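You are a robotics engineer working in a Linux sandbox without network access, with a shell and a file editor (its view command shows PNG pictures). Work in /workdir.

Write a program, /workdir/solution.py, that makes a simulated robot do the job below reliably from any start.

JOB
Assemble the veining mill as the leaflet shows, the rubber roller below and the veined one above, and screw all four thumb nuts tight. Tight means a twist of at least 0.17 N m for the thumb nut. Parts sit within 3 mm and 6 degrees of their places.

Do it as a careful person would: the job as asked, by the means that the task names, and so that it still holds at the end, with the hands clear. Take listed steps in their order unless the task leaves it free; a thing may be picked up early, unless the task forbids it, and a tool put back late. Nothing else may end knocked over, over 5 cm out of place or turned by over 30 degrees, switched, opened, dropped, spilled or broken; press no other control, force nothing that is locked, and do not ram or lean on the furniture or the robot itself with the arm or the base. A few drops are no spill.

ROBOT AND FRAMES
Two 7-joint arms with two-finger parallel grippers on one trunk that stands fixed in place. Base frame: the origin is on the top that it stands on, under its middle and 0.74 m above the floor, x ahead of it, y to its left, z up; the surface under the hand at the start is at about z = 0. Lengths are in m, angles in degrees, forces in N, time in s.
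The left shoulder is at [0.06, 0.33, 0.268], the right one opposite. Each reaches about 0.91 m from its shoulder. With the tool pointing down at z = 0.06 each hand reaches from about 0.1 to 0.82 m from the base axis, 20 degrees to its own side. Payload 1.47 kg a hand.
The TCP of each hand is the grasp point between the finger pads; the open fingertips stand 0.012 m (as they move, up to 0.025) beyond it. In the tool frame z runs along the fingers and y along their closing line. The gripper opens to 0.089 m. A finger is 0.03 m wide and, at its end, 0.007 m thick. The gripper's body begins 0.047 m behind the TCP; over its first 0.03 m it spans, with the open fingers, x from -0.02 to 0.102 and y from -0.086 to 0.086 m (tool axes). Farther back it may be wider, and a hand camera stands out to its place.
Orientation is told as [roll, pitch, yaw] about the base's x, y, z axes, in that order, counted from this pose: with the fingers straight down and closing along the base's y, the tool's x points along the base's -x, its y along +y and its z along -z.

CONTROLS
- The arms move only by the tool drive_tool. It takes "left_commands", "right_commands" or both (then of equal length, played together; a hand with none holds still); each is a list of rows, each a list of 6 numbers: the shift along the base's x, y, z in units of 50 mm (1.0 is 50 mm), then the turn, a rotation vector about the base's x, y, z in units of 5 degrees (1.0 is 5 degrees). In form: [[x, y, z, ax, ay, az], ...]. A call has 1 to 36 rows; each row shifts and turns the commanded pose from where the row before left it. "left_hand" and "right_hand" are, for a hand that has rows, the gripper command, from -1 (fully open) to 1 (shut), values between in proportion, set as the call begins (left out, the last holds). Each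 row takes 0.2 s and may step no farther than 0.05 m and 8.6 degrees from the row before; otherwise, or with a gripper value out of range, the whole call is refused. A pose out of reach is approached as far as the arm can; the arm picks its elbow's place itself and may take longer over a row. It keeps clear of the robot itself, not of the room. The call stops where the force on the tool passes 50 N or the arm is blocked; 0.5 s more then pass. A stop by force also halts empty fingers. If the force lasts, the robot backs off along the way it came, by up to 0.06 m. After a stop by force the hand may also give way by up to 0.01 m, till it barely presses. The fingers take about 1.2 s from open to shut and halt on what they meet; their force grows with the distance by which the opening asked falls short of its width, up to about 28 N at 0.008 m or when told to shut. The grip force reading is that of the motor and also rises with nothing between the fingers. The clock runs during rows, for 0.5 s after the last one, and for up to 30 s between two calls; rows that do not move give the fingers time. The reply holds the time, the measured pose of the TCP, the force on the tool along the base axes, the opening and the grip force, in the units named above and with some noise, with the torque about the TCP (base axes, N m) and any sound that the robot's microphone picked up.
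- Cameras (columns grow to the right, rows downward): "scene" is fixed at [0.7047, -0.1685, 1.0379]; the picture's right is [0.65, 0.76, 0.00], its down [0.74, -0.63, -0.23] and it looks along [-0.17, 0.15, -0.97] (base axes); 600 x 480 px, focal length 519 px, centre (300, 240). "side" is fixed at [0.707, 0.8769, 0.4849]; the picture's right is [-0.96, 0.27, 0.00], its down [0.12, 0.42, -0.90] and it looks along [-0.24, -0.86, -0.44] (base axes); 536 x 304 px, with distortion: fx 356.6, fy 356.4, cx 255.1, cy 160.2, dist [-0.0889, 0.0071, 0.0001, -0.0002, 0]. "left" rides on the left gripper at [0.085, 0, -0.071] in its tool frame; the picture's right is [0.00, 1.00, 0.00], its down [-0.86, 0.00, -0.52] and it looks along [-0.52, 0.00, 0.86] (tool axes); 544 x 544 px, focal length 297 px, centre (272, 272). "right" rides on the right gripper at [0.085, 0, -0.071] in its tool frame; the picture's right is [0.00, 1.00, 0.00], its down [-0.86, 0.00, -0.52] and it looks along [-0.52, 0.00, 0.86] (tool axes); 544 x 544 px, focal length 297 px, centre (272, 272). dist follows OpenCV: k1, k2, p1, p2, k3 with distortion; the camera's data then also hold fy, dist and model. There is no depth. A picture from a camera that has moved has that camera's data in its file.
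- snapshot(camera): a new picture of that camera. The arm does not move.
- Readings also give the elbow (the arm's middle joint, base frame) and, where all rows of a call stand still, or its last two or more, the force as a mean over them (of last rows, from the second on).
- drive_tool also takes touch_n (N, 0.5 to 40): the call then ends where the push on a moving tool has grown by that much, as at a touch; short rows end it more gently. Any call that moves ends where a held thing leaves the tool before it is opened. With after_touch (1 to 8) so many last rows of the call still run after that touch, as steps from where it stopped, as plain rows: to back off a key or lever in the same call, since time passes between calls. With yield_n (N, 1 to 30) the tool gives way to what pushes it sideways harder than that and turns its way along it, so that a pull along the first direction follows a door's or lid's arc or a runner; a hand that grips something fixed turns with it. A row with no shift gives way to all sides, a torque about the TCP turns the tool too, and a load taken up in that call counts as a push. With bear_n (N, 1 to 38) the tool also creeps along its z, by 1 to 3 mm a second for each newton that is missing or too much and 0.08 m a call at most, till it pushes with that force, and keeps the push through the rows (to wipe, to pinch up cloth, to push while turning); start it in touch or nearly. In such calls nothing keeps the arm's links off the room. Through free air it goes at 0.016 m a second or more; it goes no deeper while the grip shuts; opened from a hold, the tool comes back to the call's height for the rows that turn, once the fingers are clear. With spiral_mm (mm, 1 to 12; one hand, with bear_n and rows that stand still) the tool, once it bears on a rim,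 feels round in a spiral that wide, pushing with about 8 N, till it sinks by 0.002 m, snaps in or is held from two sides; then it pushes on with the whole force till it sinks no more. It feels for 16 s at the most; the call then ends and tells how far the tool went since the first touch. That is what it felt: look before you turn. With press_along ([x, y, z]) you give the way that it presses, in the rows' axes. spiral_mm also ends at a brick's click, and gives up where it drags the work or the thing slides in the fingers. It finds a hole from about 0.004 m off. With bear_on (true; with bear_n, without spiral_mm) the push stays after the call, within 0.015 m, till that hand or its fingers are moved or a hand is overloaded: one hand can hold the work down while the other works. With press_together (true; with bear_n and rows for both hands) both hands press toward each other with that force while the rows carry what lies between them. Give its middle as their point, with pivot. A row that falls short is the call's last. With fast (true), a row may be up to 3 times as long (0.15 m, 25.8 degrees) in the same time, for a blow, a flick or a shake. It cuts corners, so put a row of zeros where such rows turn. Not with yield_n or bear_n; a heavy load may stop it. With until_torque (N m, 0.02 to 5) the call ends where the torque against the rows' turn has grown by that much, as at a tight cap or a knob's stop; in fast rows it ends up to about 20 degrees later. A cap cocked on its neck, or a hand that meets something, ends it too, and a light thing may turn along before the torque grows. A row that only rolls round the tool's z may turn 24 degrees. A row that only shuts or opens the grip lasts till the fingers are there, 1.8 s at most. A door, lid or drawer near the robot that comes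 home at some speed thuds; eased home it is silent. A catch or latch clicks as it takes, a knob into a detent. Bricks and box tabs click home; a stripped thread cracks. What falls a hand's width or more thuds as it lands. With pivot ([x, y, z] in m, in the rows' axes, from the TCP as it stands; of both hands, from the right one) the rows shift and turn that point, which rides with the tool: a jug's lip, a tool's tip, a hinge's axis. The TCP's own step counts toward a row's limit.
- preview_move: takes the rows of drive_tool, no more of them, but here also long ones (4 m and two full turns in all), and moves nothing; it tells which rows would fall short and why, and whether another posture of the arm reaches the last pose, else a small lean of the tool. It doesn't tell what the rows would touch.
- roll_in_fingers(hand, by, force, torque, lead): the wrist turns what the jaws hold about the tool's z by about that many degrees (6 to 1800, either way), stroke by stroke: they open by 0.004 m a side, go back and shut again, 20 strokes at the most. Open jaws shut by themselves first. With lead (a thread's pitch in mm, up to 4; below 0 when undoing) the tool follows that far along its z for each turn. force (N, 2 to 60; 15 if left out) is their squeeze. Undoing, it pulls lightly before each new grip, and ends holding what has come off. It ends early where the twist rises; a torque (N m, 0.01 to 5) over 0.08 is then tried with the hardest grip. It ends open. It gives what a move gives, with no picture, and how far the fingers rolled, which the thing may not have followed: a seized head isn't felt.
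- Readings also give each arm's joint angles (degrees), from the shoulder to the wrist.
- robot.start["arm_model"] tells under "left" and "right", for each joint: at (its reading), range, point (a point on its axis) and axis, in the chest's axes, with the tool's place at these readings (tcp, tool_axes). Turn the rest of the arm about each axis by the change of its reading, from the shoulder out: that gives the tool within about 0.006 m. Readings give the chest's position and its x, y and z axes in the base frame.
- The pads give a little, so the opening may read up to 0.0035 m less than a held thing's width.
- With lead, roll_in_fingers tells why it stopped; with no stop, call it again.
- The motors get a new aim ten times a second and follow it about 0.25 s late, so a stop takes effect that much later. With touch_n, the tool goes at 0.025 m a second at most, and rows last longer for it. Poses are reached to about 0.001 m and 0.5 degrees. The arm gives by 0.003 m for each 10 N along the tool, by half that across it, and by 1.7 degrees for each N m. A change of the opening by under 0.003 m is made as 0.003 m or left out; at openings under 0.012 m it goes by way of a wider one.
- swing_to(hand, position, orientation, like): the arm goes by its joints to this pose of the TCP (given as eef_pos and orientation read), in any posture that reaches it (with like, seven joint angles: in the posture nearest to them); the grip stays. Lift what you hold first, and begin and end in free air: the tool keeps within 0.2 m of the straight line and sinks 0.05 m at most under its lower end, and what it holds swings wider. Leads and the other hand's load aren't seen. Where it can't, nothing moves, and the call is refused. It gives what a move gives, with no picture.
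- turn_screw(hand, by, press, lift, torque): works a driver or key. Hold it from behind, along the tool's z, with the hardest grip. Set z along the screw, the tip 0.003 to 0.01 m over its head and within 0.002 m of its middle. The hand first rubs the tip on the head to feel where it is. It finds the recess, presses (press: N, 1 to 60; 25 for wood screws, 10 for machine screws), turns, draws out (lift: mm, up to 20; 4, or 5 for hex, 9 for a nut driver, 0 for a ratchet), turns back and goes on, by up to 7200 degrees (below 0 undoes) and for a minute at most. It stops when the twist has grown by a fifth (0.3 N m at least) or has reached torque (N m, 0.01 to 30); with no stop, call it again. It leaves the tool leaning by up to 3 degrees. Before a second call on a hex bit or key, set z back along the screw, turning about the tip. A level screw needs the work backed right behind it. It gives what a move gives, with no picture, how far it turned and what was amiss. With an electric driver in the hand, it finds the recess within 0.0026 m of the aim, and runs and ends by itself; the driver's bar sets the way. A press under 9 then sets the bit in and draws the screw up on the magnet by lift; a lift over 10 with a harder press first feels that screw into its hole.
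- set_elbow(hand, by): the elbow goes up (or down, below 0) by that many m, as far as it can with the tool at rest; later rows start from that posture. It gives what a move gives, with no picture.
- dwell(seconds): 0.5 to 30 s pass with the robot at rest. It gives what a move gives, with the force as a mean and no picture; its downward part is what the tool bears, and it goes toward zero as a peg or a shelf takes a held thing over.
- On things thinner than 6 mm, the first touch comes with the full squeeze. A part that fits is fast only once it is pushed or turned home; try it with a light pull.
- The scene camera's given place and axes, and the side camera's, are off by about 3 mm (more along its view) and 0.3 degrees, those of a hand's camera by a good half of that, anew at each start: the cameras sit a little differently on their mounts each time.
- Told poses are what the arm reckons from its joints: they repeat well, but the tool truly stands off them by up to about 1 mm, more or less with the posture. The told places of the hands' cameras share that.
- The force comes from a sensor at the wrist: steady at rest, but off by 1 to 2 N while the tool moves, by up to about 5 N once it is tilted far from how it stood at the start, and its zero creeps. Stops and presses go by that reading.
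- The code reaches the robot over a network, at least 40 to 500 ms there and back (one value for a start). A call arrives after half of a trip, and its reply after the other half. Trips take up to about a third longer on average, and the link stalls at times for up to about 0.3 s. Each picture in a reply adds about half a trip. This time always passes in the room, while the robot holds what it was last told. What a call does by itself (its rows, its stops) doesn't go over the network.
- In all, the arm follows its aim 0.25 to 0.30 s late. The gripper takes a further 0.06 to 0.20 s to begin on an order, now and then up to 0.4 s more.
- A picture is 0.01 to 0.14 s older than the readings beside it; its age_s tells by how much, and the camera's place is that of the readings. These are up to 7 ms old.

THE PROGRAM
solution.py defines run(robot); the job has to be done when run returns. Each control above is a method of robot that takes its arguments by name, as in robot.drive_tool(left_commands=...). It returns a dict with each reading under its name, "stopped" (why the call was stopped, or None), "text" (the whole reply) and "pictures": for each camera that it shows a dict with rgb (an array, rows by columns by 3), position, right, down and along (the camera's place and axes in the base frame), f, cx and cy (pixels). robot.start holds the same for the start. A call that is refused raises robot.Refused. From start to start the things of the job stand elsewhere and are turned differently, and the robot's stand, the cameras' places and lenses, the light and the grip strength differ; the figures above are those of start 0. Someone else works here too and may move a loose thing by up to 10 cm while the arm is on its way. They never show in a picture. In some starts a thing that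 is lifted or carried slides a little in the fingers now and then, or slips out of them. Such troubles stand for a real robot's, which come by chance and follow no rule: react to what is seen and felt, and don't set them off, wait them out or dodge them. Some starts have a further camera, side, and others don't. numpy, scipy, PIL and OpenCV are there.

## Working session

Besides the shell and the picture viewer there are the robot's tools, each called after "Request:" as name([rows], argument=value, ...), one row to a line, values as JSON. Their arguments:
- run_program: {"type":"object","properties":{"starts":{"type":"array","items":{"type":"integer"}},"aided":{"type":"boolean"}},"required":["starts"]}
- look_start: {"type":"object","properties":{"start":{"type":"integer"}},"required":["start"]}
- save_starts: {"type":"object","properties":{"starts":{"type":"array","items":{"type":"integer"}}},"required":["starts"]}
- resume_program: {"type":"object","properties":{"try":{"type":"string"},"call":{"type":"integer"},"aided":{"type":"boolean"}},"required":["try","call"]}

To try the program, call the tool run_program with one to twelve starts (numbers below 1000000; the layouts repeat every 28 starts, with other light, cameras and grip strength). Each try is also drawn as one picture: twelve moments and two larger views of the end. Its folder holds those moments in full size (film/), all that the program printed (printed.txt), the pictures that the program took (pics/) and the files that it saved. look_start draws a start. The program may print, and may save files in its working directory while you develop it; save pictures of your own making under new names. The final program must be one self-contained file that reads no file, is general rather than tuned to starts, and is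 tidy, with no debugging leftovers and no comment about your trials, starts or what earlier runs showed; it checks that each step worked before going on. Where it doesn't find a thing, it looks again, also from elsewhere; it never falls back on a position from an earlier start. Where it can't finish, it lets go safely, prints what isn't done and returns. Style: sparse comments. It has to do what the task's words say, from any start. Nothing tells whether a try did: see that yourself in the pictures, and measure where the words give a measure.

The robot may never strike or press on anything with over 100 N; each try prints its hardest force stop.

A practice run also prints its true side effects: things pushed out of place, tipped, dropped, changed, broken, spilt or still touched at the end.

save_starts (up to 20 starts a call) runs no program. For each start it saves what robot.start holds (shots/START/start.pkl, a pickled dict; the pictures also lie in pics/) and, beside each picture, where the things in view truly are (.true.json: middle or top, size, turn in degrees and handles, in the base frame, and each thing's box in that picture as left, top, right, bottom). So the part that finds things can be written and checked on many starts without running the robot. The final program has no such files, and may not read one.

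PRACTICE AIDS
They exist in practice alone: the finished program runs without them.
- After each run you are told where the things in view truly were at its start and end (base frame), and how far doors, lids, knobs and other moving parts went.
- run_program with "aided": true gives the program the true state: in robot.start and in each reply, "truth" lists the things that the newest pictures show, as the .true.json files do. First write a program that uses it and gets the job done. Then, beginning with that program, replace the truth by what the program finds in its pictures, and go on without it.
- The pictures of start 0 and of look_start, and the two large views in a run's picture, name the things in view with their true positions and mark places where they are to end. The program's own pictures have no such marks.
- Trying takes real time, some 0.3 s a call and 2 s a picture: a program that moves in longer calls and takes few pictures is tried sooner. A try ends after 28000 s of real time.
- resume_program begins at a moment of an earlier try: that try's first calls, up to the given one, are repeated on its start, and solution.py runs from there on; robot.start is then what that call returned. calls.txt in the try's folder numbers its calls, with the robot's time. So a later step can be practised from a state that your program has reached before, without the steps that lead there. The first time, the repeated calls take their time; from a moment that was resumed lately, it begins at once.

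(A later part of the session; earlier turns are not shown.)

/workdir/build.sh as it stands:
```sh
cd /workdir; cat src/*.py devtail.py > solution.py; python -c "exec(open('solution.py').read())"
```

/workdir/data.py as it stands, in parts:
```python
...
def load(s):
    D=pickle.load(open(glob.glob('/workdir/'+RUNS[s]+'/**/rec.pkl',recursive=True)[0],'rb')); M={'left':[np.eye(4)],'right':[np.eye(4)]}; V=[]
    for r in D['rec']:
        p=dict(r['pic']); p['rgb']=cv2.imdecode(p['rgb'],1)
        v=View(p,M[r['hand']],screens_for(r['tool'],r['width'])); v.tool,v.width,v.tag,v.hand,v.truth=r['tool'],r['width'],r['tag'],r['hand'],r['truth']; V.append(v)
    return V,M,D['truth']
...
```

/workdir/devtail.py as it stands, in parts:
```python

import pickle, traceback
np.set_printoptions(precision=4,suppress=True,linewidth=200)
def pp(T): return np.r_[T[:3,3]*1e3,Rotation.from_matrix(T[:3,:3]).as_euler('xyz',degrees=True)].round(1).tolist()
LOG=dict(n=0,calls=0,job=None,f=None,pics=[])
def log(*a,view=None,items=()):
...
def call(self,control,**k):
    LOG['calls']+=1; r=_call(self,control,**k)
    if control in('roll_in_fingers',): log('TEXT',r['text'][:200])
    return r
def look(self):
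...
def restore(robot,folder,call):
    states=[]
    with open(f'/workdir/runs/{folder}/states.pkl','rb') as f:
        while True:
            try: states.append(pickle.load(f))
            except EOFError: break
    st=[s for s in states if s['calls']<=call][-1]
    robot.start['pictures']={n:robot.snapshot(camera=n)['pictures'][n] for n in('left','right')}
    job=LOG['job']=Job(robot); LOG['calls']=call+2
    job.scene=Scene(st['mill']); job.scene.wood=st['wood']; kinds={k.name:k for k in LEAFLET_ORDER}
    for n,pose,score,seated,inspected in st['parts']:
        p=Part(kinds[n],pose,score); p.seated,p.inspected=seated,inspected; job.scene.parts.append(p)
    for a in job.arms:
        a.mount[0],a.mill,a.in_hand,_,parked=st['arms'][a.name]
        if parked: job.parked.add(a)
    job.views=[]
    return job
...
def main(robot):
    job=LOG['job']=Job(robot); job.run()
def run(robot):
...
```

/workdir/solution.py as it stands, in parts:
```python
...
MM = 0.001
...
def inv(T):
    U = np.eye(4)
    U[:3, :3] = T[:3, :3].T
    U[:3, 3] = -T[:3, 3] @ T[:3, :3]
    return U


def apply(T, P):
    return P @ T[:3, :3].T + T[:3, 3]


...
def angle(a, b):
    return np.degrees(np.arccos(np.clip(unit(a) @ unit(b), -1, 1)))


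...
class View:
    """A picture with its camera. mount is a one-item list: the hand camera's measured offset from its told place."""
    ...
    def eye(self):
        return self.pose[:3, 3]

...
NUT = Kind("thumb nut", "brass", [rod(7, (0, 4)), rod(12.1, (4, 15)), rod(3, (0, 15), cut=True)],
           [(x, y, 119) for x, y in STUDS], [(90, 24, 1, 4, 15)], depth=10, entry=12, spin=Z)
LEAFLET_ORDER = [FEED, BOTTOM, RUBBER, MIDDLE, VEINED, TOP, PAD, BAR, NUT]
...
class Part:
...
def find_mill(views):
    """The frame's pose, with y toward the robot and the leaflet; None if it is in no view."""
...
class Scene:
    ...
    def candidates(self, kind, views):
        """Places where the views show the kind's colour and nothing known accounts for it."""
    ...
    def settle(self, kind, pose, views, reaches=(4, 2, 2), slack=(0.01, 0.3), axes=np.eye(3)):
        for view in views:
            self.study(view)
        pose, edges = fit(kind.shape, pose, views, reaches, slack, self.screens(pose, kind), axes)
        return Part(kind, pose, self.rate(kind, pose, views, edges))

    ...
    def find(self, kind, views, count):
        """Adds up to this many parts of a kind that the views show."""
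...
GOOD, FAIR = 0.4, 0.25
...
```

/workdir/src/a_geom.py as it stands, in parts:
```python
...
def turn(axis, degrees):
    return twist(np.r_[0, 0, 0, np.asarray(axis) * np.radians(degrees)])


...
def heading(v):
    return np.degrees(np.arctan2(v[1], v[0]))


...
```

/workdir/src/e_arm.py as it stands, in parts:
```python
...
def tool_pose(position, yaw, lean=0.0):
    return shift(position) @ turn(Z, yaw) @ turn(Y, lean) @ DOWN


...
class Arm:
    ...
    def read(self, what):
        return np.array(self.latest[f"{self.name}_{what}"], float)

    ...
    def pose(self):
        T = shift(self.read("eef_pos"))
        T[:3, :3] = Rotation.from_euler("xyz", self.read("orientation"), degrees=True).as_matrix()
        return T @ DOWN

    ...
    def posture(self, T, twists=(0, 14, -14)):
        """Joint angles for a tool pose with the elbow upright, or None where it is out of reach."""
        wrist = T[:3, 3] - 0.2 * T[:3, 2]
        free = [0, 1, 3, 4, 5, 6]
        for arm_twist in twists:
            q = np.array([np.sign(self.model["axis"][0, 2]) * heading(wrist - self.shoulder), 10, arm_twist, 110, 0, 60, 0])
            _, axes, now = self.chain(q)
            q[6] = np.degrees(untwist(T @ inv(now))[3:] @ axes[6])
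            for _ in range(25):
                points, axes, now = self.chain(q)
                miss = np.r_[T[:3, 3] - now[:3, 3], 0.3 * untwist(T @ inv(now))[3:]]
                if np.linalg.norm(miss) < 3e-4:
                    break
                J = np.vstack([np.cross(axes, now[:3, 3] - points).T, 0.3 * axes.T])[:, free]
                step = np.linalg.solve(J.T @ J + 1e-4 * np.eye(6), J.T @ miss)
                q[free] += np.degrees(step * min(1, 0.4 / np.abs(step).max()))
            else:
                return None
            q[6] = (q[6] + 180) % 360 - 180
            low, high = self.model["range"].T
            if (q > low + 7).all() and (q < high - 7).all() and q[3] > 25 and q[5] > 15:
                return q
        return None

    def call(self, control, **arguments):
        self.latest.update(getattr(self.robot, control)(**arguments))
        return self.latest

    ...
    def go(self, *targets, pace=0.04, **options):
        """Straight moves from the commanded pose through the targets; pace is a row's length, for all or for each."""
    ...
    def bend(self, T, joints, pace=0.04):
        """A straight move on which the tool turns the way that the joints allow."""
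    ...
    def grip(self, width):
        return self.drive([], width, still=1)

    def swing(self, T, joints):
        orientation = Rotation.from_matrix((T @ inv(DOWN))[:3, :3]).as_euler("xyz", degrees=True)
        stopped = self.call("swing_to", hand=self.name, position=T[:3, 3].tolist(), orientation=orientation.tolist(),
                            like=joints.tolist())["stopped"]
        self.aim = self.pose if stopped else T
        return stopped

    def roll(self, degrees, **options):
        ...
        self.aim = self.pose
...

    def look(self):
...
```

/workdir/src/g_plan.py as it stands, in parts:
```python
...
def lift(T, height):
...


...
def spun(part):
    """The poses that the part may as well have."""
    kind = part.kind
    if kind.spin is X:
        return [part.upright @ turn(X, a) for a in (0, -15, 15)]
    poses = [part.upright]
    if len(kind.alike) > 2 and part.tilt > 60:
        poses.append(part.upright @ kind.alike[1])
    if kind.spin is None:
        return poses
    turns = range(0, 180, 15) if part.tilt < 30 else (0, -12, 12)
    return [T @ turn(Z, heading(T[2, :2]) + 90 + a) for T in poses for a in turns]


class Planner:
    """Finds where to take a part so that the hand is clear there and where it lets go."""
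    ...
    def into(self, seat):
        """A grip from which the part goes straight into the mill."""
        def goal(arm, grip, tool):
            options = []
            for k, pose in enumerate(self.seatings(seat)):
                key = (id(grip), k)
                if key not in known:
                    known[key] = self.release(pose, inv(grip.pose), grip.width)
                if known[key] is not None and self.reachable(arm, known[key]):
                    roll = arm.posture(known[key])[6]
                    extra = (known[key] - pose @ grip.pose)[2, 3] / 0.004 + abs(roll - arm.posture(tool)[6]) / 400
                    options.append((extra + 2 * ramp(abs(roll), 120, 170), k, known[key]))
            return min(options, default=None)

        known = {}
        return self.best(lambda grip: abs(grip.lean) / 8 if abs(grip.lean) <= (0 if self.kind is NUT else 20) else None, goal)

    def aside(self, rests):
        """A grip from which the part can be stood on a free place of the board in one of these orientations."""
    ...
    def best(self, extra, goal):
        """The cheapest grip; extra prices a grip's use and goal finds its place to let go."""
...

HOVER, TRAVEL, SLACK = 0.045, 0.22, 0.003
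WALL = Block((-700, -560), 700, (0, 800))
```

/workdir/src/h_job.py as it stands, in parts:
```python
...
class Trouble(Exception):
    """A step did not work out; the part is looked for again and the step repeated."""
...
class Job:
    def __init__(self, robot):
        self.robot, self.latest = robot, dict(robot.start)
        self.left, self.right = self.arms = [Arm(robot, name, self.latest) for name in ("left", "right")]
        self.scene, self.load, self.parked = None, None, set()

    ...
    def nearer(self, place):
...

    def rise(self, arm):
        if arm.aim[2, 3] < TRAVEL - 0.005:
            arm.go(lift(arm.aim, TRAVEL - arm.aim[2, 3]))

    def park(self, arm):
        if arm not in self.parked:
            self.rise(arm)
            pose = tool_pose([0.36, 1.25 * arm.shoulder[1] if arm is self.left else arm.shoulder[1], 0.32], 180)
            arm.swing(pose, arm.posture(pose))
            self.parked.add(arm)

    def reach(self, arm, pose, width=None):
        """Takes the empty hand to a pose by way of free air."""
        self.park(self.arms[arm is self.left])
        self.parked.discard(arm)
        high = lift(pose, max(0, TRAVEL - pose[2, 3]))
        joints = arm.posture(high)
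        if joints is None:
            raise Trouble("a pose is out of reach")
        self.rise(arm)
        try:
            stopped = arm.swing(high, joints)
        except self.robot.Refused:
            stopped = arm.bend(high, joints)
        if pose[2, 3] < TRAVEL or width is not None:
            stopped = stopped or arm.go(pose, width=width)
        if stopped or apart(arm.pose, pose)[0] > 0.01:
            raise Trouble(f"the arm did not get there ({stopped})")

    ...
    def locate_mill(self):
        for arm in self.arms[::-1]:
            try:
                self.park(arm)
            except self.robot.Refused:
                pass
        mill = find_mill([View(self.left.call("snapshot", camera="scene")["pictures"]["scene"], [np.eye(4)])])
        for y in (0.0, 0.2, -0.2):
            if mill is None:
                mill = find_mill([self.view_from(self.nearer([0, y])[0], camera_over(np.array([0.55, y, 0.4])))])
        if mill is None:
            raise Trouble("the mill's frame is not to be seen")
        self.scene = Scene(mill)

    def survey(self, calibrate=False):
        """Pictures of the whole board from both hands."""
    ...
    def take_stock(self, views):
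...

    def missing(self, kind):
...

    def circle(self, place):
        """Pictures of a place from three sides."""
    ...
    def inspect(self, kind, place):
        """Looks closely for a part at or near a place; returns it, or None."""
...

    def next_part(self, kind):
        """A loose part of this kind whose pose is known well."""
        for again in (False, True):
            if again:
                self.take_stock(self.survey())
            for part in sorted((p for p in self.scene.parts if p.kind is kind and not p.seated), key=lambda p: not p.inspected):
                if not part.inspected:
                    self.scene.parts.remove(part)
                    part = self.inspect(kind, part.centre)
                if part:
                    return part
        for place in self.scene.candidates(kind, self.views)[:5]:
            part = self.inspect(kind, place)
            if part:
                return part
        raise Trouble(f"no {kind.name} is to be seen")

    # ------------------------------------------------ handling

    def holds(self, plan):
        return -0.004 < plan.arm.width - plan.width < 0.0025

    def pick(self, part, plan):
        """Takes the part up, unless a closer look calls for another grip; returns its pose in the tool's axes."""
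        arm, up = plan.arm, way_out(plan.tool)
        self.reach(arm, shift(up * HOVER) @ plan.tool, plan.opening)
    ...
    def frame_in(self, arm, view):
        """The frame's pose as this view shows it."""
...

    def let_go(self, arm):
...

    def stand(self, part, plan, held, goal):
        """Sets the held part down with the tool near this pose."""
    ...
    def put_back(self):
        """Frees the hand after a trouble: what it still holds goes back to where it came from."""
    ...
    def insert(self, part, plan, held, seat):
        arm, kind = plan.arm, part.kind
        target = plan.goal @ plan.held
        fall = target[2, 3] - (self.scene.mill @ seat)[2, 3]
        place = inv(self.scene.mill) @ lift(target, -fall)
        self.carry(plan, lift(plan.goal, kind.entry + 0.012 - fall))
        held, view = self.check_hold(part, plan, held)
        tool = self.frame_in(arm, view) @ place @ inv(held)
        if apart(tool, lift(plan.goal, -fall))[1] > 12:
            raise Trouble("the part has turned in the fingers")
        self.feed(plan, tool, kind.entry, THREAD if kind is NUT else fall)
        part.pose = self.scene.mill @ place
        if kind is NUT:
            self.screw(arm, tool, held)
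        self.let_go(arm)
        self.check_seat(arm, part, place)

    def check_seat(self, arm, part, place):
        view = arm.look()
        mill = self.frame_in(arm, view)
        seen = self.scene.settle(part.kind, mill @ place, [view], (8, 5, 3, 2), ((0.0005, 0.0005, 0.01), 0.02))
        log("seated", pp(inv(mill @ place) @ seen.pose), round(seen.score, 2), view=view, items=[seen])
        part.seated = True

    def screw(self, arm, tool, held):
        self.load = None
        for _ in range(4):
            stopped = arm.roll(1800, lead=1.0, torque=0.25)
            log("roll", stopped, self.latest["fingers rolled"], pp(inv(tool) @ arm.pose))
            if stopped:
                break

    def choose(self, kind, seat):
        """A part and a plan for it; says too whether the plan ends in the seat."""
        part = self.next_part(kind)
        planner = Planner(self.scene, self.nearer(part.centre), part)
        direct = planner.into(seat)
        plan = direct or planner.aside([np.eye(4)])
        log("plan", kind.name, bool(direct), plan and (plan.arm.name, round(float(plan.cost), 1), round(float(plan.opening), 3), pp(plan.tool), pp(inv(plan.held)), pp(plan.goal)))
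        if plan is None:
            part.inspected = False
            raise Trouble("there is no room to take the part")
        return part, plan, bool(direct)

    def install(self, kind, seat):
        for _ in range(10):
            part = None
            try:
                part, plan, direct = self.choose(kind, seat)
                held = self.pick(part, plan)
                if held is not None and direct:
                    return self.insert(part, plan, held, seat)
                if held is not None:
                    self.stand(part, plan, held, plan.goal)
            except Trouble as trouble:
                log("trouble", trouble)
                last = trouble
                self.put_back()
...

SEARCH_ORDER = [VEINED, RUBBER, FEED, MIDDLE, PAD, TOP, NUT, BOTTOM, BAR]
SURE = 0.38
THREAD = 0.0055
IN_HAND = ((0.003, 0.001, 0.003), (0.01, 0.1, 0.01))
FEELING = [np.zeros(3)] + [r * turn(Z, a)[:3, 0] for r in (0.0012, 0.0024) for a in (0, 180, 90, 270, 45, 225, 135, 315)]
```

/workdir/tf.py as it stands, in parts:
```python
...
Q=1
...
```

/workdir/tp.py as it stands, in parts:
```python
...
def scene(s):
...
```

```bash
cd /workdir; cat runs/016_start9/log.txt | cut -c1-200
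```

```text
 295  572.0 ===== thumb nut [-58. -26. 119.] 
 295  572.0 plan thumb nut True ('left', 0.0, 0.04, [618.2, 404.5, 39.0, 180.0, -0.0, 49.7], [-0.0, -0.0, 30.0, -180.0, 0.0, -90.0], [451.5, -37.8, 158.0, -180.0, -0.0, 0.1]) 
 299  578.5 hover [ 0.0002 -0.     -0.    ] 0.0 0.52 <o001>
 301  584.8 gripped 0.0247 27.9 [0.3, -0.4, -0.0, 0.0, 0.1, -0.1] [ 0.2 -0.2  0.8] 
 305  592.8 in hand [0.1, 2.2, 0.0] [-1.63  0.73  1.45] 0.65 <o002>
 305  592.8 frame [0.2, 0.5, -0.0, 0.0, 0.0, -0.3] 0.46 
 307  601.7 down True height 6.1 stop 5.5 [ 0.7 -1.1] [-0.1 -0.7  0.6] 
 308  667.2 TEXT clock: 667.2
left_eef_pos: [0.4512, -0.0385, 0.1629]
left_orientation: [0.9, -0.4, -50.7]
left_ft_force: [-0.1, -0.7, 0.1]
left_mean force: [-0.23, -0.69, -0.15]
left_wrist_torque: [0.09, -0.02, 0.0]
 
 308  667.2 roll None 1130.0 [0.1, 1.6, -4.9, -0.9, -0.4, -129.6] 
 309  730.2 TEXT clock: 730.2
left_eef_pos: [0.4507, -0.0373, 0.1608]
left_orientation: [0.5, -0.6, -51.4]
left_ft_force: [-0.2, -0.5, 0.6]
left_mean force: [-0.25, -0.55, 0.68]
left_wrist_torque: [0.06, -0.06, 0.01]
 
 309  730.2 roll None 900.0 [-0.5, 0.4, -2.8, -0.5, -0.6, -128.9] 
 310  755.5 TEXT clock: 755.5
left_eef_pos: [0.4505, -0.038, 0.1599]
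left_orientation: [-0.2, -0.7, 21.0]
left_ft_force: [-0.3, -0.2, 0.2]
left_mean force: [-0.36, -0.31, 0.31]
left_wrist_torque: [0.03, -0.06, 0.01]
l 
 310  755.5 roll the twist at the wrist rose to the torque asked for 132.0 [-0.7, 1.1, -1.9, 0.2, -0.7, 158.7] 
 313  758.3 frame [-0.1, 0.4, -0.1, -0.0, 0.0, -0.0] 0.52 
 313  758.3 seated [0.5, -0.2, -0.6, 0.2, 0.2, 0.0] 0.64 <o003>
 313  758.3 ===== thumb nut [-58.  26. 119.] 
 313  758.3 plan thumb nut True ('left', 0.0, 0.04, [495.4, 219.2, 39.0, 180.0, 0.0, -64.0], [0.0, 0.0, 30.0, 180.0, 0.0, 90.0], [399.5, -37.8, 158.0, -180.0, 0.0, -89.9]) 
 317  764.7 hover [-0.0003  0.     -0.    ] 0.0 0.53 <o004>
 319  771.0 gripped 0.0247 28.0 [-0.2, -0.0, -0.3, -0.2, -0.1, -0.0] [-0.4 -0.8  0.7] 
 323  776.5 in hand [0.2, 0.8, 0.0] [-1.56  0.65  1.4 ] 0.56 <o005>
 323  776.5 frame [0.6, 0.1, -0.2, -0.0, -0.0, -0.2] 0.48 
 325  782.1 down False height 6.4 stop 5.5 [-0.3 -0.4] [-1.5  1.4  4.9] 
 326  846.4 TEXT clock: 846.4
left_eef_pos: [0.3995, -0.0383, 0.1623]
left_orientation: [0.1, -0.4, -30.0]
left_ft_force: [0.0, -0.4, 0.7]
left_mean force: [-0.03, -0.6, 0.29]
left_wrist_torque: [0.04, -0.02, 0.02]
le 
 326  846.4 roll None 1020.0 [1.0, 0.3, -4.2, -0.1, -0.4, 119.9] 
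 327  909.5 TEXT clock: 909.5
left_eef_pos: [0.3993, -0.0374, 0.1599]
left_orientation: [-0.7, 0.0, -29.8]
left_ft_force: [-0.3, -0.4, 0.8]
left_mean force: [-0.33, -0.4, 0.79]
left_wrist_torque: [0.06, -0.07, 0.01]
l 
 327  909.5 roll None 900.0 [0.1, 0.5, -1.8, 0.7, 0.0, 119.7] 
 328  945.8 TEXT clock: 945.8
left_eef_pos: [0.3993, -0.0378, 0.1593]
left_orientation: [0.3, 0.6, 98.4]
left_ft_force: [-0.6, -0.2, 0.9]
left_mean force: [-0.55, -0.22, 0.81]
left_wrist_torque: [0.03, -0.1, 0.01]
lef 
 328  945.8 roll the twist at the wrist rose to the torque asked for 282.0 [0.5, 0.5, -1.2, -0.3, 0.6, -8.5] 
 331  949.0 frame [0.4, -0.1, -0.2, -0.0, 0.0, -0.1] 0.51 
 331  949.0 seated [0.2, -0.3, -1.3, -0.1, 0.3, -0.0] 0.51 <o006>
 331  949.0 ===== thumb nut [ 58. -26. 119.] 
 331  949.0 plan thumb nut True ('left', 8.4, 0.04, [308.8, 387.5, 35.0, 180.0, -0.0, -158.6], [0.0, 12.0, 26.0, -180.0, 0.0, -90.0], [451.3, 90.2, 154.0, -180.0, 0.0, -89.9]) 
 335  968.8 hover [-0.0006  0.0003 -0.    ] 0.0 0.56 <o007>
 337  975.2 gripped 0.0247 28.3 [-0.0, 0.1, 0.4, 0.0, -0.0, -0.0] [-0.4  0.2  0.9] 
 341  981.5 in hand [0.1, 2.6, 0.0] [-0.59  0.82  0.75] 0.57 <o008>
 341  981.5 frame [0.3, -0.3, -0.2, -0.0, 0.0, 0.1] 0.54 
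 343  986.1 down True height 11.3 stop 5.5 [-0.4 -0.3] [-0.9  0.   0.3] 
 345  989.1 down True height 11.1 stop 5.5 [ 0.  -0.3] [-0.8  0.4  0.1] 
 347  992.1 down True height 11.1 stop 5.5 [ 0.  -0.2] [-0.9  0.5  0.4] 
 349  995.1 down True height 11.2 stop 5.5 [ 0.1 -0.1] [-1.3  0.7  1. ] 
 351  998.1 down True height 11.5 stop 5.5 [-0.1  0. ] [-1.2  0.7  1.2] 
 353 1001.3 down True height 12.5 stop 5.5 [-0.7 -0.5] [-1.2  0.1  0.8] 
 355 1004.2 down True height 12.3 stop 5.5 [ 0.  -0.6] [-1.4  0.4  0.9] 
 357 1008.2 down True height 6.0 stop 5.5 [-0.1 -0.5] [-0.1 -0.1  0.8] 
 358 1072.6 TEXT clock: 1072.6
left_eef_pos: [0.4523, 0.0781, 0.1575]
left_orientation: [0.0, -0.3, 0.1]
left_ft_force: [-0.5, -0.2, 0.9]
left_mean force: [-0.49, -0.04, 0.18]
left_wrist_torque: [0.01, -0.1, 0.01]
lef 
 358 1072.6 roll None 990.0 [12.6, 0.0, -4.1, -0.0, -0.3, 90.1] 
 359 1135.2 TEXT clock: 1135.2
left_eef_pos: [0.4508, 0.0784, 0.1547]
left_orientation: [-0.5, 0.1, -9.9]
left_ft_force: [-0.7, 0.6, 0.4]
left_mean force: [-0.75, 0.51, 0.41]
left_wrist_torque: [-0.09, -0.13, 0.01]
le 
 359 1135.2 roll None 910.0 [12.3, 1.5, -1.3, 0.5, 0.1, 100.1] 
 360 1170.8 TEXT clock: 1170.8
left_eef_pos: [0.4513, 0.078, 0.1531]
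left_orientation: [0.1, 0.0, 114.9]
left_ft_force: [-0.5, 0.5, 0.7]
left_mean force: [-0.45, 0.44, 0.6]
left_wrist_torque: [-0.08, -0.09, 0.02]
left 
 360 1170.8 roll the twist at the wrist rose to the torque asked for 282.0 [12.7, 1.0, 0.3, -0.1, -0.0, -24.7] 
 363 1174.0 frame [0.2, -0.3, -0.2, -0.0, 0.0, -0.0] 0.55 
 363 1174.0 seated [-0.5, 0.0, 0.2, 0.7, -0.1, -0.0] 0.53 <o009>
 363 1174.0 ===== thumb nut [ 58.  26. 119.] 
 363 1174.0 plan thumb nut True ('left', 0.1, 0.04, [597.5, 313.4, 39.0, 180.0, 0.0, -22.1], [0.0, 0.0, 30.0, 180.0, 0.0, 90.0], [399.4, 78.2, 158.0, -180.0, 0.0, -89.9]) 
 367 1179.5 hover [-0.0002 -0.0002 -0.    ] 0.0 0.52 <o010>
 369 1186.2 gripped 0.0247 28.2 [0.3, -0.3, 0.3, -0.1, 0.1, 0.1] [-0.9  0.3  0.4] 
 373 1192.3 in hand [0.1, 2.2, 0.0] [-1.46  0.65  1.08] 0.64 <o011>
 373 1192.3 frame [0.4, 0.3, -0.0, -0.0, 0.0, 0.1] 0.58 
 375 1197.1 down True height 6.1 stop 5.5 [-0.7  0.2] [-0.3  0.1  0.4] 
 376 1261.1 TEXT clock: 1261.1
left_eef_pos: [0.3986, 0.0781, 0.161]
left_orientation: [0.6, -0.4, -10.0]
left_ft_force: [-0.2, -0.1, 0.3]
left_mean force: [-0.21, 0.06, 0.24]
left_wrist_torque: [0.01, -0.05, 0.01]
le 
 376 1261.1 roll None 1000.0 [-0.3, 1.0, -3.4, -0.6, -0.4, 100.1] 
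 377 1323.9 TEXT clock: 1323.9
left_eef_pos: [0.3992, 0.0782, 0.1586]
left_orientation: [0.0, -0.9, -10.2]
left_ft_force: [-0.1, 0.2, 0.1]
left_mean force: [0.12, 0.34, 0.0]
left_wrist_torque: [-0.04, -0.05, 0.01]
lef 
 377 1323.9 roll None 900.0 [-0.4, 0.4, -1.0, -0.0, -0.9, 100.3] 
 378 1359.9 TEXT clock: 1359.9
left_eef_pos: [0.399, 0.0783, 0.1577]
left_orientation: [-0.4, -0.1, 113.9]
left_ft_force: [0.0, 0.4, -0.2]
left_mean force: [0.03, 0.49, -0.2]
left_wrist_torque: [-0.07, -0.02, 0.01]
le 
 378 1359.9 roll the twist at the wrist rose to the torque asked for 283.0 [-0.5, 0.6, -0.1, 0.4, -0.1, -23.8] 
 381 1362.6 frame [0.2, 0.1, -0.0, -0.0, 0.0, 0.1] 0.56 
 381 1362.6 seated [0.1, -0.1, -0.6, -0.3, 0.3, -0.0] 0.5 <o012>
```

```bash
cd /workdir; grep -n roll runs/016_start9/calls.txt | tail -1; cat src/a_geom.py src/b_shape.py src/c_view.py src/d_parts.py src/e_arm.py > solution.py; cat >> solution.py <<'E'
def run(robot):
    robot.start['pictures']=robot.snapshot(camera='left')['pictures']
    a=Arm(robot,'left',dict(robot.start))
    f=open('log.txt','w')
    def nut():
        t=a.call('snapshot',camera='left')['truth']
        return t
    t=nut(); print([x for x in t if 'nut' in str(x)],file=f)
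    def yaw():
        for x in nut():
            if 'nut' in str(x) and abs(x['middle'][0]-0.399)<0.01: return x.get('turn',x.get('turn_degrees',x.get('turned'))),x['middle'][2]
    def show(t,y=True): print(t,round(heading(a.pose[:3,0]),1),a.read('wrist_torque')[2],round(a.width,4),yaw() if y else '',file=f,flush=True)
    for k in (dict(by=30,torque=0.25),dict(by=30,torque=0.25),dict(by=60,torque=0.32,force=60),dict(by=120,torque=0.5,force=60)):
        r=a.call('roll_in_fingers',hand='left',**k); print(k,r['stopped'],r['fingers rolled'],r['strokes'],r['clock'],file=f); show('roll')
    a.aim=a.pose
    a.go(tool_pose([0.399,0.0783,0.1570],180)); a.grip(0); show('grip')
    for k in range(10):
        a.go(a.aim@turn(Z,-7),still=1); show(f'-{7*k+7}')
    for k in range(30):
        a.go(a.aim@turn(Z,3),still=1); T=[a.read('wrist_torque')[2]]+[a.call('dwell',seconds=0.5)['left_wrist_torque'][2] for _ in range(2)]; show(f'+{3*k+3} {T}')
E
```

```text
378:378 1359.9 s roll_in_fingers
```

Request:
resume_program(try="016_start9", call=378, aided=true)

```text
start 9: the program crashed; ended at 1374 s after 4 calls; force stops 0; side effects: none; picture: runs/017_start9/film.png
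truly, at the start (base frame, m): feed plate middle [0.603, 0.037, 0.036], turned -101.0 degrees; bottom bearing middle [0.439, 0.237, 0.022], turned -143.0 degrees; middle bearing middle [0.396, 0.427, 0.03], turned 36.0 degrees; top bearing middle [0.532, 0.017, 0.02], turned -172.0 degrees; spring pad middle [0.322, 0.067, 0.015], turned -110.0 degrees; yoke bar middle [0.352, 0.323, 0.014], turned -136.0 degrees; feed plate middle [0.596, -0.162, 0.036], turned -14.0 degrees; bottom bearing middle [0.527, -0.054, 0.022], turned -174.0 degrees; middle bearing middle [0.448, 0.376, 0.03], turned 9.0 degrees; top bearing middle [0.451, 0.322, 0.02], turned -141.0 degrees; spring pad middle [0.537, 0.171, 0.015], turned -63.0 degrees; yoke bar middle [0.598, 0.178, 0.014], turned 157.0 degrees; rubber roller middle [0.566, -0.322, 0.029], turned -129.0 degrees; veined roller middle [0.415, -0.234, 0.043], turned 90.0 degrees; thumb nut middle [0.597, 0.313, 0.017], turned -152.0 degrees; thumb nut middle [0.297, 0.383, 0.017], turned -170.0 degrees
truly, at the end (base frame, m): feed plate middle [0.381, 0.02, 0.05], turned -90.0 degrees; bottom bearing middle [0.425, 0.078, 0.036], turned -90.0 degrees; middle bearing middle [0.425, 0.079, 0.07], turned -90.0 degrees; top bearing middle [0.425, -0.037, 0.102], turned -90.0 degrees; spring pad middle [0.425, 0.079, 0.112], turned -56.0 degrees; yoke bar middle [0.426, 0.079, 0.123], turned -90.0 degrees; feed plate middle [0.469, 0.02, 0.05], turned -90.0 degrees; bottom bearing middle [0.425, -0.038, 0.036], turned -90.0 degrees; middle bearing middle [0.425, -0.037, 0.07], turned -90.0 degrees; top bearing middle [0.425, 0.079, 0.102], turned -90.0 degrees; spring pad middle [0.424, -0.037, 0.112], turned -22.0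 degrees; yoke bar middle [0.426, -0.037, 0.123], turned 90.0 degrees; rubber roller middle [0.424, 0.021, 0.049], turned -90.0 degrees; veined roller middle [0.425, 0.033, 0.091], turned 90.0 degrees; thumb nut middle [0.399, 0.078, 0.135], turned 117.0 degrees; thumb nut middle [0.451, 0.078, 0.135], turned -123.0 degrees
Traceback (most recent call last):
  File "solution.py", line 640, in run
    r=a.call('roll_in_fingers',hand='left',**k); print(k,r['stopped'],r['fingers rolled'],r['strokes'],r['clock'],file=f); show('roll')
                                                                                                                           ~~~~^^^^^^^^
  File "solution.py", line 638, in show
    def show(t,y=True): print(t,round(heading(a.pose[:3,0]),1),a.read('wrist_torque')[2],round(a.width,4),yaw() if y else '',file=f,flush=True)
                                                                                                          ~~~^^
  File "solution.py", line 637, in yaw
    if 'nut' in str(x) and abs(x['middle'][0]-0.399)<0.01: return x.get('turn',x.get('turn_degrees',x.get('turned'))),x['middle'][2]
                               ~^^^^^^^^^^
KeyError: 'middle'
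```

```bash
cd /workdir; cat runs/017_start9/log.txt | cut -c1-700
```

```text
[{'name': 'thumb nut', 'centre': [0.399, 0.078, 0.135], 'size': [0.024, 0.024, 0.015], 'yaw': 117.0, 'tilt': 0, 'foot_top_z': [0.128, 0.143]}, {'name': 'thumb nut', 'centre': [0.451, 0.078, 0.135], 'size': [0.024, 0.024, 0.015], 'yaw': -123.0, 'tilt': 0, 'foot_top_z': [0.128, 0.143]}]
{'by': 30, 'torque': 0.25} the twist at the wrist rose to the torque asked for 0.0 2 1373.6
```

```bash
cd /workdir; sed -i "s/if 'nut' in str(x) and abs(x\['middle'\]\[0\]-0.399)<0.01: return .*/if 'nut' in str(x) and abs(x['centre'][0]-0.399)<0.01: return x['yaw']/" solution.py; tail -16 solution.py | head -5
```

```text
    def nut():
        t=a.call('snapshot',camera='left')['truth']
        return t
    t=nut(); print([x for x in t if 'nut' in str(x)],file=f)
    def yaw():
```

Request:
resume_program(try="016_start9", call=378, aided=true)

```text
start 9: the program ran to its end; ended at 1584 s after 153 calls; force stops 0; side effects: mill nut0 is still touched; picture: runs/018_start9/film.png
truly, at the start (base frame, m): feed plate middle [0.603, 0.037, 0.036], turned -101.0 degrees; bottom bearing middle [0.439, 0.237, 0.022], turned -143.0 degrees; middle bearing middle [0.396, 0.427, 0.03], turned 36.0 degrees; top bearing middle [0.532, 0.017, 0.02], turned -172.0 degrees; spring pad middle [0.322, 0.067, 0.015], turned -110.0 degrees; yoke bar middle [0.352, 0.323, 0.014], turned -136.0 degrees; feed plate middle [0.596, -0.162, 0.036], turned -14.0 degrees; bottom bearing middle [0.527, -0.054, 0.022], turned -174.0 degrees; middle bearing middle [0.448, 0.376, 0.03], turned 9.0 degrees; top bearing middle [0.451, 0.322, 0.02], turned -141.0 degrees; spring pad middle [0.537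, 0.171, 0.015], turned -63.0 degrees; yoke bar middle [0.598, 0.178, 0.014], turned 157.0 degrees; rubber roller middle [0.566, -0.322, 0.029], turned -129.0 degrees; veined roller middle [0.415, -0.234, 0.043], turned 90.0 degrees; thumb nut middle [0.597, 0.313, 0.017], turned -152.0 degrees; thumb nut middle [0.297, 0.383, 0.017], turned -170.0 degrees
truly, at the end (base frame, m): feed plate middle [0.381, 0.021, 0.05], turned -90.0 degrees; bottom bearing middle [0.425, 0.078, 0.036], turned -90.0 degrees; middle bearing middle [0.425, 0.079, 0.07], turned -90.0 degrees; top bearing middle [0.425, -0.037, 0.102], turned -90.0 degrees; spring pad middle [0.425, 0.079, 0.112], turned -56.0 degrees; yoke bar middle [0.426, 0.079, 0.123], turned -90.0 degrees; feed plate middle [0.469, 0.02, 0.05], turned -90.0 degrees; bottom bearing middle [0.425, -0.038, 0.036], turned -90.0 degrees; middle bearing middle [0.425, -0.037, 0.07], turned -90.0 degrees; top bearing middle [0.425, 0.079, 0.102], turned -90.0 degrees; spring pad middle [0.424, -0.037, 0.112], turned -22.0 degrees; yoke bar middle [0.426, -0.037, 0.123], turned 90.0 degrees; rubber roller middle [0.424, 0.021, 0.049], turned -90.0 degrees; veined roller middle [0.426, 0.033, 0.091], turned 90.0 degrees; thumb nut middle [0.399, 0.078, 0.135], turned 115.0 degrees; thumb nut middle [0.451, 0.078, 0.135], turned -123.0 degrees
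```

```bash
cd /workdir; tail -n +2 runs/018_start9/log.txt | sed 's/np.float64//g' | cut -c1-200
```

```text
{'by': 30, 'torque': 0.25} the twist at the wrist rose to the torque asked for 0.0 2 1373.6
roll -67.4 0.01 0.0367 117.0
{'by': 30, 'torque': 0.25} None 30.0 1 1381.1
roll -97.2 0.01 0.0377 116.0
{'by': 60, 'torque': 0.32, 'force': 60} None 60.0 1 1390.1
roll -157.4 0.02 0.0377 116.0
{'by': 120, 'torque': 0.5, 'force': 60} None 120.0 2 1408.1
roll -156.7 0.01 0.0377 115.0
grip -0.1 0.04 0.0245 115.0
-7 6.5 -0.19 0.0247 115.0
-14 13.8 -0.11 0.0247 115.0
-21 21.1 0.0 0.0245 115.0
-28 27.5 -0.23 0.0245 116.0
-35 34.5 -0.11 0.0245 122.0
-42 41.9 -0.04 0.0245 129.0
-49 48.9 -0.02 0.0245 136.0
-56 55.8 0.0 0.0245 143.0
-63 63.1 0.0 0.0245 150.0
-70 70.1 0.03 0.0245 157.0
+3 [(0.03), 0.0, 0.0] 66.9 0.0 0.0245 154.0
+6 [(0.03), 0.01, 0.0] 63.8 0.0 0.0245 152.0
+9 [(0.01), 0.01, -0.01] 60.9 -0.01 0.0245 149.0
+12 [(0.02), -0.01, -0.03] 58.2 -0.03 0.0245 146.0
+15 [(0.04), 0.01, -0.01] 55.1 -0.01 0.0245 143.0
+18 [(0.05), 0.02, 0.0] 52.1 0.0 0.0245 140.0
+21 [(0.03), 0.0, 0.0] 48.9 0.0 0.0245 137.0
+24 [(0.06), 0.02, -0.01] 45.9 -0.01 0.0245 134.0
+27 [(0.09), 0.03, 0.03] 43.0 0.03 0.0245 132.0
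+30 [(0.08), 0.05, 0.01] 39.9 0.01 0.024 129.0
+33 [(0.17), 0.03, 0.06] 37.1 0.06 0.024 127.0
+36 [(0.17), 0.12, 0.08] 34.2 0.08 0.024 125.0
+39 [(0.13), 0.08, 0.06] 31.3 0.06 0.0245 123.0
+42 [(0.22), 0.13, 0.05] 28.2 0.05 0.0245 121.0
+45 [(0.29), 0.14, 0.16] 25.2 0.16 0.0245 119.0
+48 [(0.25), 0.17, 0.11] 22.3 0.11 0.0247 118.0
+51 [(0.2), 0.17, 0.07] 19.3 0.07 0.0247 117.0
+54 [(0.14), 0.08, 0.1] 16.2 0.1 0.0247 117.0
+57 [(0.14), 0.04, 0.12] 13.3 0.12 0.0247 117.0
+60 [(0.12), 0.06, 0.12] 10.2 0.12 0.0247 117.0
+63 [(0.08), 0.06, 0.08] 7.3 0.08 0.0247 117.0
+66 [(0.07), -0.03, 0.03] 4.0 0.03 0.0247 117.0
+69 [(0.03), -0.01, -0.02] 1.0 -0.02 0.0245 117.0
+72 [(0.13), 0.04, 0.08] -1.9 0.08 0.0245 117.0
+75 [(0.22), 0.11, 0.1] -4.8 0.1 0.0245 117.0
+78 [(0.31), 0.17, 0.1] -7.7 0.1 0.0245 116.0
+81 [(0.19), 0.18, 0.12] -10.7 0.12 0.0247 116.0
+84 [(0.18), 0.13, 0.13] -13.8 0.13 0.0247 115.0
+87 [(0.12), 0.06, 0.15] -16.8 0.15 0.0247 115.0
+90 [(0.15), 0.1, 0.04] -19.9 0.04 0.0247 115.0
```

```bash
cd /workdir; cat tp.py | head -50; cat > /tmp/t.py <<'E'
exec(open('/workdir/dev.py').read())
class R: pass
r=R(); r.start=pickle.load(open('/workdir/shots/9/start.pkl','rb'))
a=Arm(r,'left',dict(r.start)); print(a.model['range'].T, a.shoulder)
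for d in (0.16,0.2,0.22,0.24,0.26,0.3):
  for z in (0.04,0.1,0.22,0.3):
    print(d,z,[None if q is None else q.round().astype(int).tolist() for q in (a.posture(tool_pose([0.06+d,0.383,z],y)) for y in (180,))])
E
OMP_NUM_THREADS=1 python /tmp/t.py
```

```text
from tf import *
class Fake:
    def __init__(s): s.start=pickle.load(open('/workdir/shots/9/start.pkl','rb'))
rb=Fake(); latest=dict(rb.start); L,R=Arm(rb,'left',latest),Arm(rb,'right',latest)
def scene(s):
    f=f'/workdir/sc{s}.pkl'; sc=Scene(MILL0)
    if not os.path.exists(f):
        V,M,Tr=loadc(s); V=[v for v in V if v.tag[0]!='close']
        for k in ORDER: sc.find(k,V,len(k.seats))
        pickle.dump([(p.kind.name,p.pose,p.score) for p in sc.parts],open(f,'wb'))
    K={k.name:k for k in ORDER}; sc.parts=[Part(K[n],T,x) for n,T,x in pickle.load(open(f,'rb'))]
    for p in sc.parts: sc.level(p)
    return sc
def show(pl,part,seat):
    if pl is None: return 'NONE'
    G=inv(pl.held); tip=apply(G,np.array([0,0,tip_reach(pl.width)]))*1e3
    return f'{pl.arm.name[0]} c{pl.cost:.1f} tilt {angle(pl.tool[:3,2],-Z):.0f}->{angle(pl.goal[:3,2],-Z):.0f} open {pl.opening*1e3:.0f} tip {tip.round(1)} fall {((pl.goal@pl.held)[2,3]-0.009-seat[2,3])*1e3:.0f} J7 {pl.arm.posture(pl.tool)[6]:.0f}->{pl.arm.posture(pl.goal)[6]:.0f}'
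if __name__=='__main__':
  for s in map(int,sys.argv[1:]):
    sc=scene(s)
    for k in LEAFLET_ORDER:
        for seat,p in zip(k.seats,[p for p in sc.parts if p.kind is k]):
            t=time.time(); P=Planner(sc,[L,R] if p.centre[1]>-0.03 else [R,L],p); pl=P.into(seat); a=''
            if pl is None: pl=P.aside([np.eye(4)]); a='ASIDE'
            if len(sys.argv)==2 or p.tilt>8 or pl is None or a or time.time()-t>4: print(s,f'{k.name:14s} t{p.tilt:.0f} {time.time()-t:.1f}s',a,show(pl,p,seat),flush=True)
            p.pose=sc.mill@seat
[[-175. -116. -175.   -3. -175.  -95. -175.]
 [ 175.  118.  175.  181.  175.  178.  175.]] [0.06   0.3301 0.268 ]
0.16 0.04 [None]
0.16 0.1 [None]
0.16 0.22 [[-18, -69, 0, 165, 0, 85, -18]]
0.16 0.3 [[-18, -65, 0, 150, 0, 95, -18]]
0.2 0.04 [None]
0.2 0.1 [None]
0.2 0.22 [[-15, -58, 0, 161, 0, 77, -15]]
0.2 0.3 [[-15, -56, 0, 147, 0, 89, -15]]
0.22 0.04 [None]
0.22 0.1 [[-24, -42, 14, 174, 13, 48, -22]]
0.22 0.22 [[-14, -52, 0, 159, 0, 74, -14]]
0.22 0.3 [[-14, -51, 0, 145, 0, 86, -14]]
0.24 0.04 [[-12, -20, 0, 174, 0, 26, -12]]
0.24 0.1 [[-12, -35, 0, 171, 0, 44, -12]]
0.24 0.22 [[-12, -47, 0, 156, 0, 71, -12]]
0.24 0.3 [[-12, -47, 0, 143, 0, 84, -12]]
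0.26 0.04 [[-12, -15, 0, 170, 0, 25, -12]]
0.26 0.1 [[-12, -29, 0, 167, 0, 42, -12]]
0.26 0.22 [[-12, -42, 0, 154, 0, 68, -12]]
0.26 0.3 [[-12, -43, 0, 141, 0, 82, -12]]
0.3 0.04 [[-10, -7, 0, 163, 0, 25, -10]]
0.3 0.1 [[-10, -20, 0, 160, 0, 40, -10]]
0.3 0.22 [[-10, -33, 0, 148, 0, 65, -10]]
0.3 0.3 [[-10, -34, 0, 136, 0, 78, -10]]
```

```bash
cd /workdir; python - <<'E'
s=open('src/e_arm.py').read()
s=s.replace('''            if (q > low + 7).all() and (q < high - 7).all() and q[3] > 25 and q[5] > 15:''','''            if (np.minimum(q - low, high - q) > (7, 7, 7, 3, 7, 7, 7)).all() and q[3] > 25 and q[5] > 15:''')
open('src/e_arm.py','w').write(s)
s=open('src/g_plan.py').read()
s=s.replace("turns = range(0, 180, 15) if part.tilt < 30 else (0, -12, 12)","turns = (0, -12, 12) if 30 < part.tilt < 150 else range(0, 180, 15)")
s=s.replace("return self.best(lambda grip: abs(grip.lean) / 8 if abs(grip.lean) <= (0 if self.kind is NUT else 20) else None, goal)","return self.best(lambda grip: abs(grip.lean) / 8 if abs(grip.lean) <= 20 else None, goal)")
s=s.replace("HOVER, TRAVEL, SLACK =","UPRIGHT, ON_A_SIDE = [np.eye(4)], [turn(axis, a) for axis in (X, Y) for a in (90, -90)]\nHOVER, TRAVEL, SLACK =")
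open('src/g_plan.py','w').write(s)

s=open('src/h_job.py').read()
def swap(s,a,b,new):
    i=s.index(a); j=s.index(b,i); return s[:i]+new+s[j:]
s=swap(s,'    def park(','    def reach(','''    def swing(self, arm, pose):
        joints = arm.posture(pose)
        if joints is None:
            raise Trouble("a pose is out of reach")
        if arm.aim[2, 3] < TRAVEL - 0.005:
            arm.go(lift(arm.aim, TRAVEL - arm.aim[2, 3]))
        try:
            return arm.swing(pose, joints)
        except self.robot.Refused:
            return arm.bend(pose, joints)

    def park(self, arm):
        if arm not in self.parked:
            self.swing(arm, tool_pose([0.36, arm.shoulder[1] * (1.25 if arm is self.left else 1), 0.32], 180))
            self.parked.add(arm)

''')
s=swap(s,'    def rise(','    def swing(','')
s=swap(s,'        high = lift(pose, max(0, TRAVEL - pose[2, 3]))','        if pose[2, 3] < TRAVEL or width','''        stopped = self.swing(arm, lift(pose, max(0, TRAVEL - pose[2, 3])))
''')
s=swap(s,'            try:\n                self.park(arm)','        mill = find_mill([View(','            self.park(arm)\n')
s=swap(s,'    def next_part(','    # ------------------------------------------------ handling','''    def loose(self, kind):
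        """Yields the loose parts of a kind with their poses known well, searching harder as it goes."""
        given = []
        for again in (False, True):
            if again and self.missing(kind):
                self.take_stock(self.survey())
            for part in sorted((p for p in self.scene.parts if p.kind is kind and not p.seated), key=lambda p: not p.inspected):
                if not part.inspected:
                    self.scene.parts.remove(part)
                    part = self.inspect(kind, part.centre)
                if part and part not in given:
                    given.append(part)
                    yield part
        for place in self.scene.candidates(kind, self.views)[:5]:
            part = self.missing(kind) and self.inspect(kind, place)
            if part:
                yield part

''')
s=swap(s,'    def check_seat(','SEARCH_ORDER =','''    def check_seat(self, arm, part, place):
        """Looks whether the part sits in its place; one that shows up elsewhere counts as loose again."""
        kind, view = part.kind, arm.look()
        home = Part(kind, self.frame_in(arm, view) @ place)

        def at(height, views):
            return self.scene.settle(kind, lift(home.pose, height), views, (8, 5, 3, 2), ((0.0007, 0.0007, 0.005), 0.02))

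        def in_place(seen):
            return np.linalg.norm(seen.centre - home.centre) < 0.003

        seen = at(0, [view])
        log("seated", pp(inv(home.pose) @ seen.pose), round(seen.score, 2), view=view, items=[seen])
        if seen.score < FAIR or not in_place(seen):
            views = self.circle(home.centre)
            tries = [at(height, views) for height in np.arange(0, kind.entry + 0.01, 0.005)]
            seen = max(tries, key=lambda p: p.score + 0.1 * in_place(p))
            log("seated again", pp(inv(home.pose) @ seen.pose), [round(float(p.score), 2) for p in tries], view=views[0], items=[seen])
            if seen.score < FAIR:
                strays = self.scene.find(kind, views, 1)
                self.scene.parts = [p for p in self.scene.parts if p not in strays]
                seen = max(strays + [seen], key=lambda p: p.score)
            if seen.score > SURE and not in_place(seen):
                part.pose = seen.pose
                raise Trouble("the part is not in its place")
        part.seated = True

    def screw(self, arm, nut):
        """Runs the nut on its stud down to this pose and tightens it; says whether it took the torque."""
        def centre(height):
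            arm.go(tool_pose(apply(nut, (NUT_GRIP + height) * Z), heading(-arm.aim[:3, 0])))

        self.load, turns = None, 0
        if angle(arm.aim[:3, 2], -Z) > 2 or np.linalg.norm((arm.aim - nut)[:2, 3]) > 0.002:
            arm.grip(arm.width + 2 * SLACK + 0.004)
            centre(THREAD)
        while not arm.roll(1080, lead=PITCH / MM, torque=0.12):
            turns += max(self.latest["fingers rolled"], 180) / 360
            log("roll", self.latest["fingers rolled"], ((arm.pose - nut)[:3, 3] * 1e3).round(1))
            if turns * PITCH > 2 * THREAD:
                return False
            centre(max(0, THREAD - turns * PITCH))
        log("rolled", self.latest["stopped"], self.latest["fingers rolled"], ((arm.pose - nut)[:3, 3] * 1e3).round(1))
        for _ in range(4):
            centre(0)
            log("tighten", arm.roll(70, torque=TIGHTEN), self.latest["fingers rolled"], self.latest["strokes"])
            taken = arm.roll(70, torque=PROOF)
            log("proof", taken, self.latest["fingers rolled"], self.latest["strokes"])
            if taken and "twist" in taken:
                return True
        return False

    # ------------------------------------------------ the steps

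    def choose(self, kind, seat):
        """A part and a plan that seats it, or else one that brings that nearer; says which it is."""
        def planner(part):
            return Planner(self.scene, self.nearer(part.centre), part)

        blocked = []
        for part in self.loose(kind):
            direct = planner(part).into(seat)
            plan = direct or planner(part).aside(UPRIGHT)
            log("plan", kind.name, bool(direct), plan and (plan.arm.name, round(float(plan.cost), 1), round(float(plan.opening), 3), pp(plan.tool), pp(inv(plan.held)), pp(plan.goal)))
            if plan:
                return part, plan, plan is direct
            blocked.append(part)
        for part in blocked:
            near = [p for p in self.scene.parts if p is not part and not p.seated
                    and np.linalg.norm(p.centre - part.centre) < p.kind.shape.reach + kind.shape.reach + 0.025]
            for other, rests in [(part, ON_A_SIDE)] * int(part.tilt > 100) + [(p, UPRIGHT) for p in near] + [(part, ON_A_SIDE)]:
                plan = planner(other).aside(rests)
                log("detour", other.kind.name, len(rests), plan and (plan.arm.name, round(float(plan.cost), 1), pp(plan.tool), pp(plan.goal)))
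                if plan:
                    return other, plan, False
            part.inspected = False
        raise Trouble(f"there is no room to take the {kind.name}" if blocked else f"no {kind.name} is to be seen")

    def install(self, kind, seat):
        reason = "it could not be gripped"
        for _ in range(10):
            part = None
            try:
                part, plan, direct = self.choose(kind, seat)
                held = self.pick(part, plan)
                if held is not None and direct:
                    return self.insert(part, plan, held, seat)
                if held is not None:
                    self.stand(part, plan, held, plan.goal)
            except (Trouble, self.robot.Refused) as trouble:
                log("trouble", trouble)
                reason = trouble
                self.put_back()
                if part:
                    part.inspected = False
        raise Trouble(f"a {kind.name} could not be fitted: {reason}")

    def assemble(self):
        self.locate_mill()
        self.take_stock(self.survey(calibrate=True))
        for kind in LEAFLET_ORDER:
            for seat in kind.seats:
                self.install(kind, seat)

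    def withdraw(self):
        self.put_back()
        for arm in sorted(self.arms, key=lambda a: a.aim[2, 3]):
            self.park(arm)

    def undone(self):
        seated = [p.kind for p in self.scene.parts if p.seated] if self.scene else []
        open_steps = [f"{len(k.seats) - seated.count(k)} x {k.name} not fitted" for k in LEAFLET_ORDER if seated.count(k) < len(k.seats)]
        return open_steps + [f"{self.slack_nuts} x thumb nut not proved tight"] * bool(self.slack_nuts)


''')
s=s.replace('''        if kind is NUT:
            self.screw(arm, tool, held)
        self.let_go(arm)
        self.check_seat(arm, part, place)
''','''        tight = kind is not NUT or self.screw(arm, tool @ held)
        self.let_go(arm)
        self.check_seat(arm, part, place)
        self.slack_nuts += not tight
''')
s=s.replace("self.scene, self.load, self.parked = None, None, set()","self.scene, self.load, self.parked, self.slack_nuts = None, None, set(), 0")
s=s.replace("THREAD = 0.0055\n","THREAD, PITCH, NUT_GRIP = 0.006, 0.001, 0.030\nTIGHTEN, PROOF = 0.3, 0.21\n")
s+='''

def run(robot):
    job = Job(robot)
    for stage in (job.assemble, job.withdraw):
        try:
            stage()
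        except Exception as error:
            print("Stopped:", error)
    print("Not done: " + "; ".join(job.undone()) if job.undone() else "The mill is assembled and its four thumb nuts are tight.")
'''
open('src/h_job.py','w').write(s)
s=open('devtail.py').read()
s=s.replace("    if control in('roll_in_fingers',): log('TEXT',r['text'][:200])\n","    if 'sound' in r['text'] or 'thud' in r['text'] or 'crack' in r['text']: log('SOUND',[l for l in r['text'].split('\\n') if 'sound' in l or 'thud' in l or 'crack' in l])\n    if r['stopped'] and 'as much as was asked' not in r['stopped'] and 'twist' not in r['stopped']: log('STOP',r['stopped'])\n")
s=s.replace("job=LOG['job']=Job(robot); job.run()","job=LOG['job']=Job(robot)\n    try: job.assemble()\n    finally: job.withdraw(); print('undone',job.undone()); log('END',job.undone(),time.process_time())")
s=s.replace("import pickle, traceback","import pickle, traceback, time")
open('devtail.py','w').write(s)
E
cat > quick.py <<'E'
def _screw(self,arm,nut):
    self.load=None; arm.roll(100,lead=1.0,torque=0.12); return True
Job.screw=_screw
_cs=Job.check_seat
def _check(self,arm,part,place):
    if part.kind is NUT: place=lift(place,0.0057); part.pose=self.scene.mill@place
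    return _cs(self,arm,part,place)
Job.check_seat=_check
E
sh build.sh; cat quick.py >> solution.py; python -m pyflakes solution.py 2>/dev/null | head
```

```text
(no output)
```

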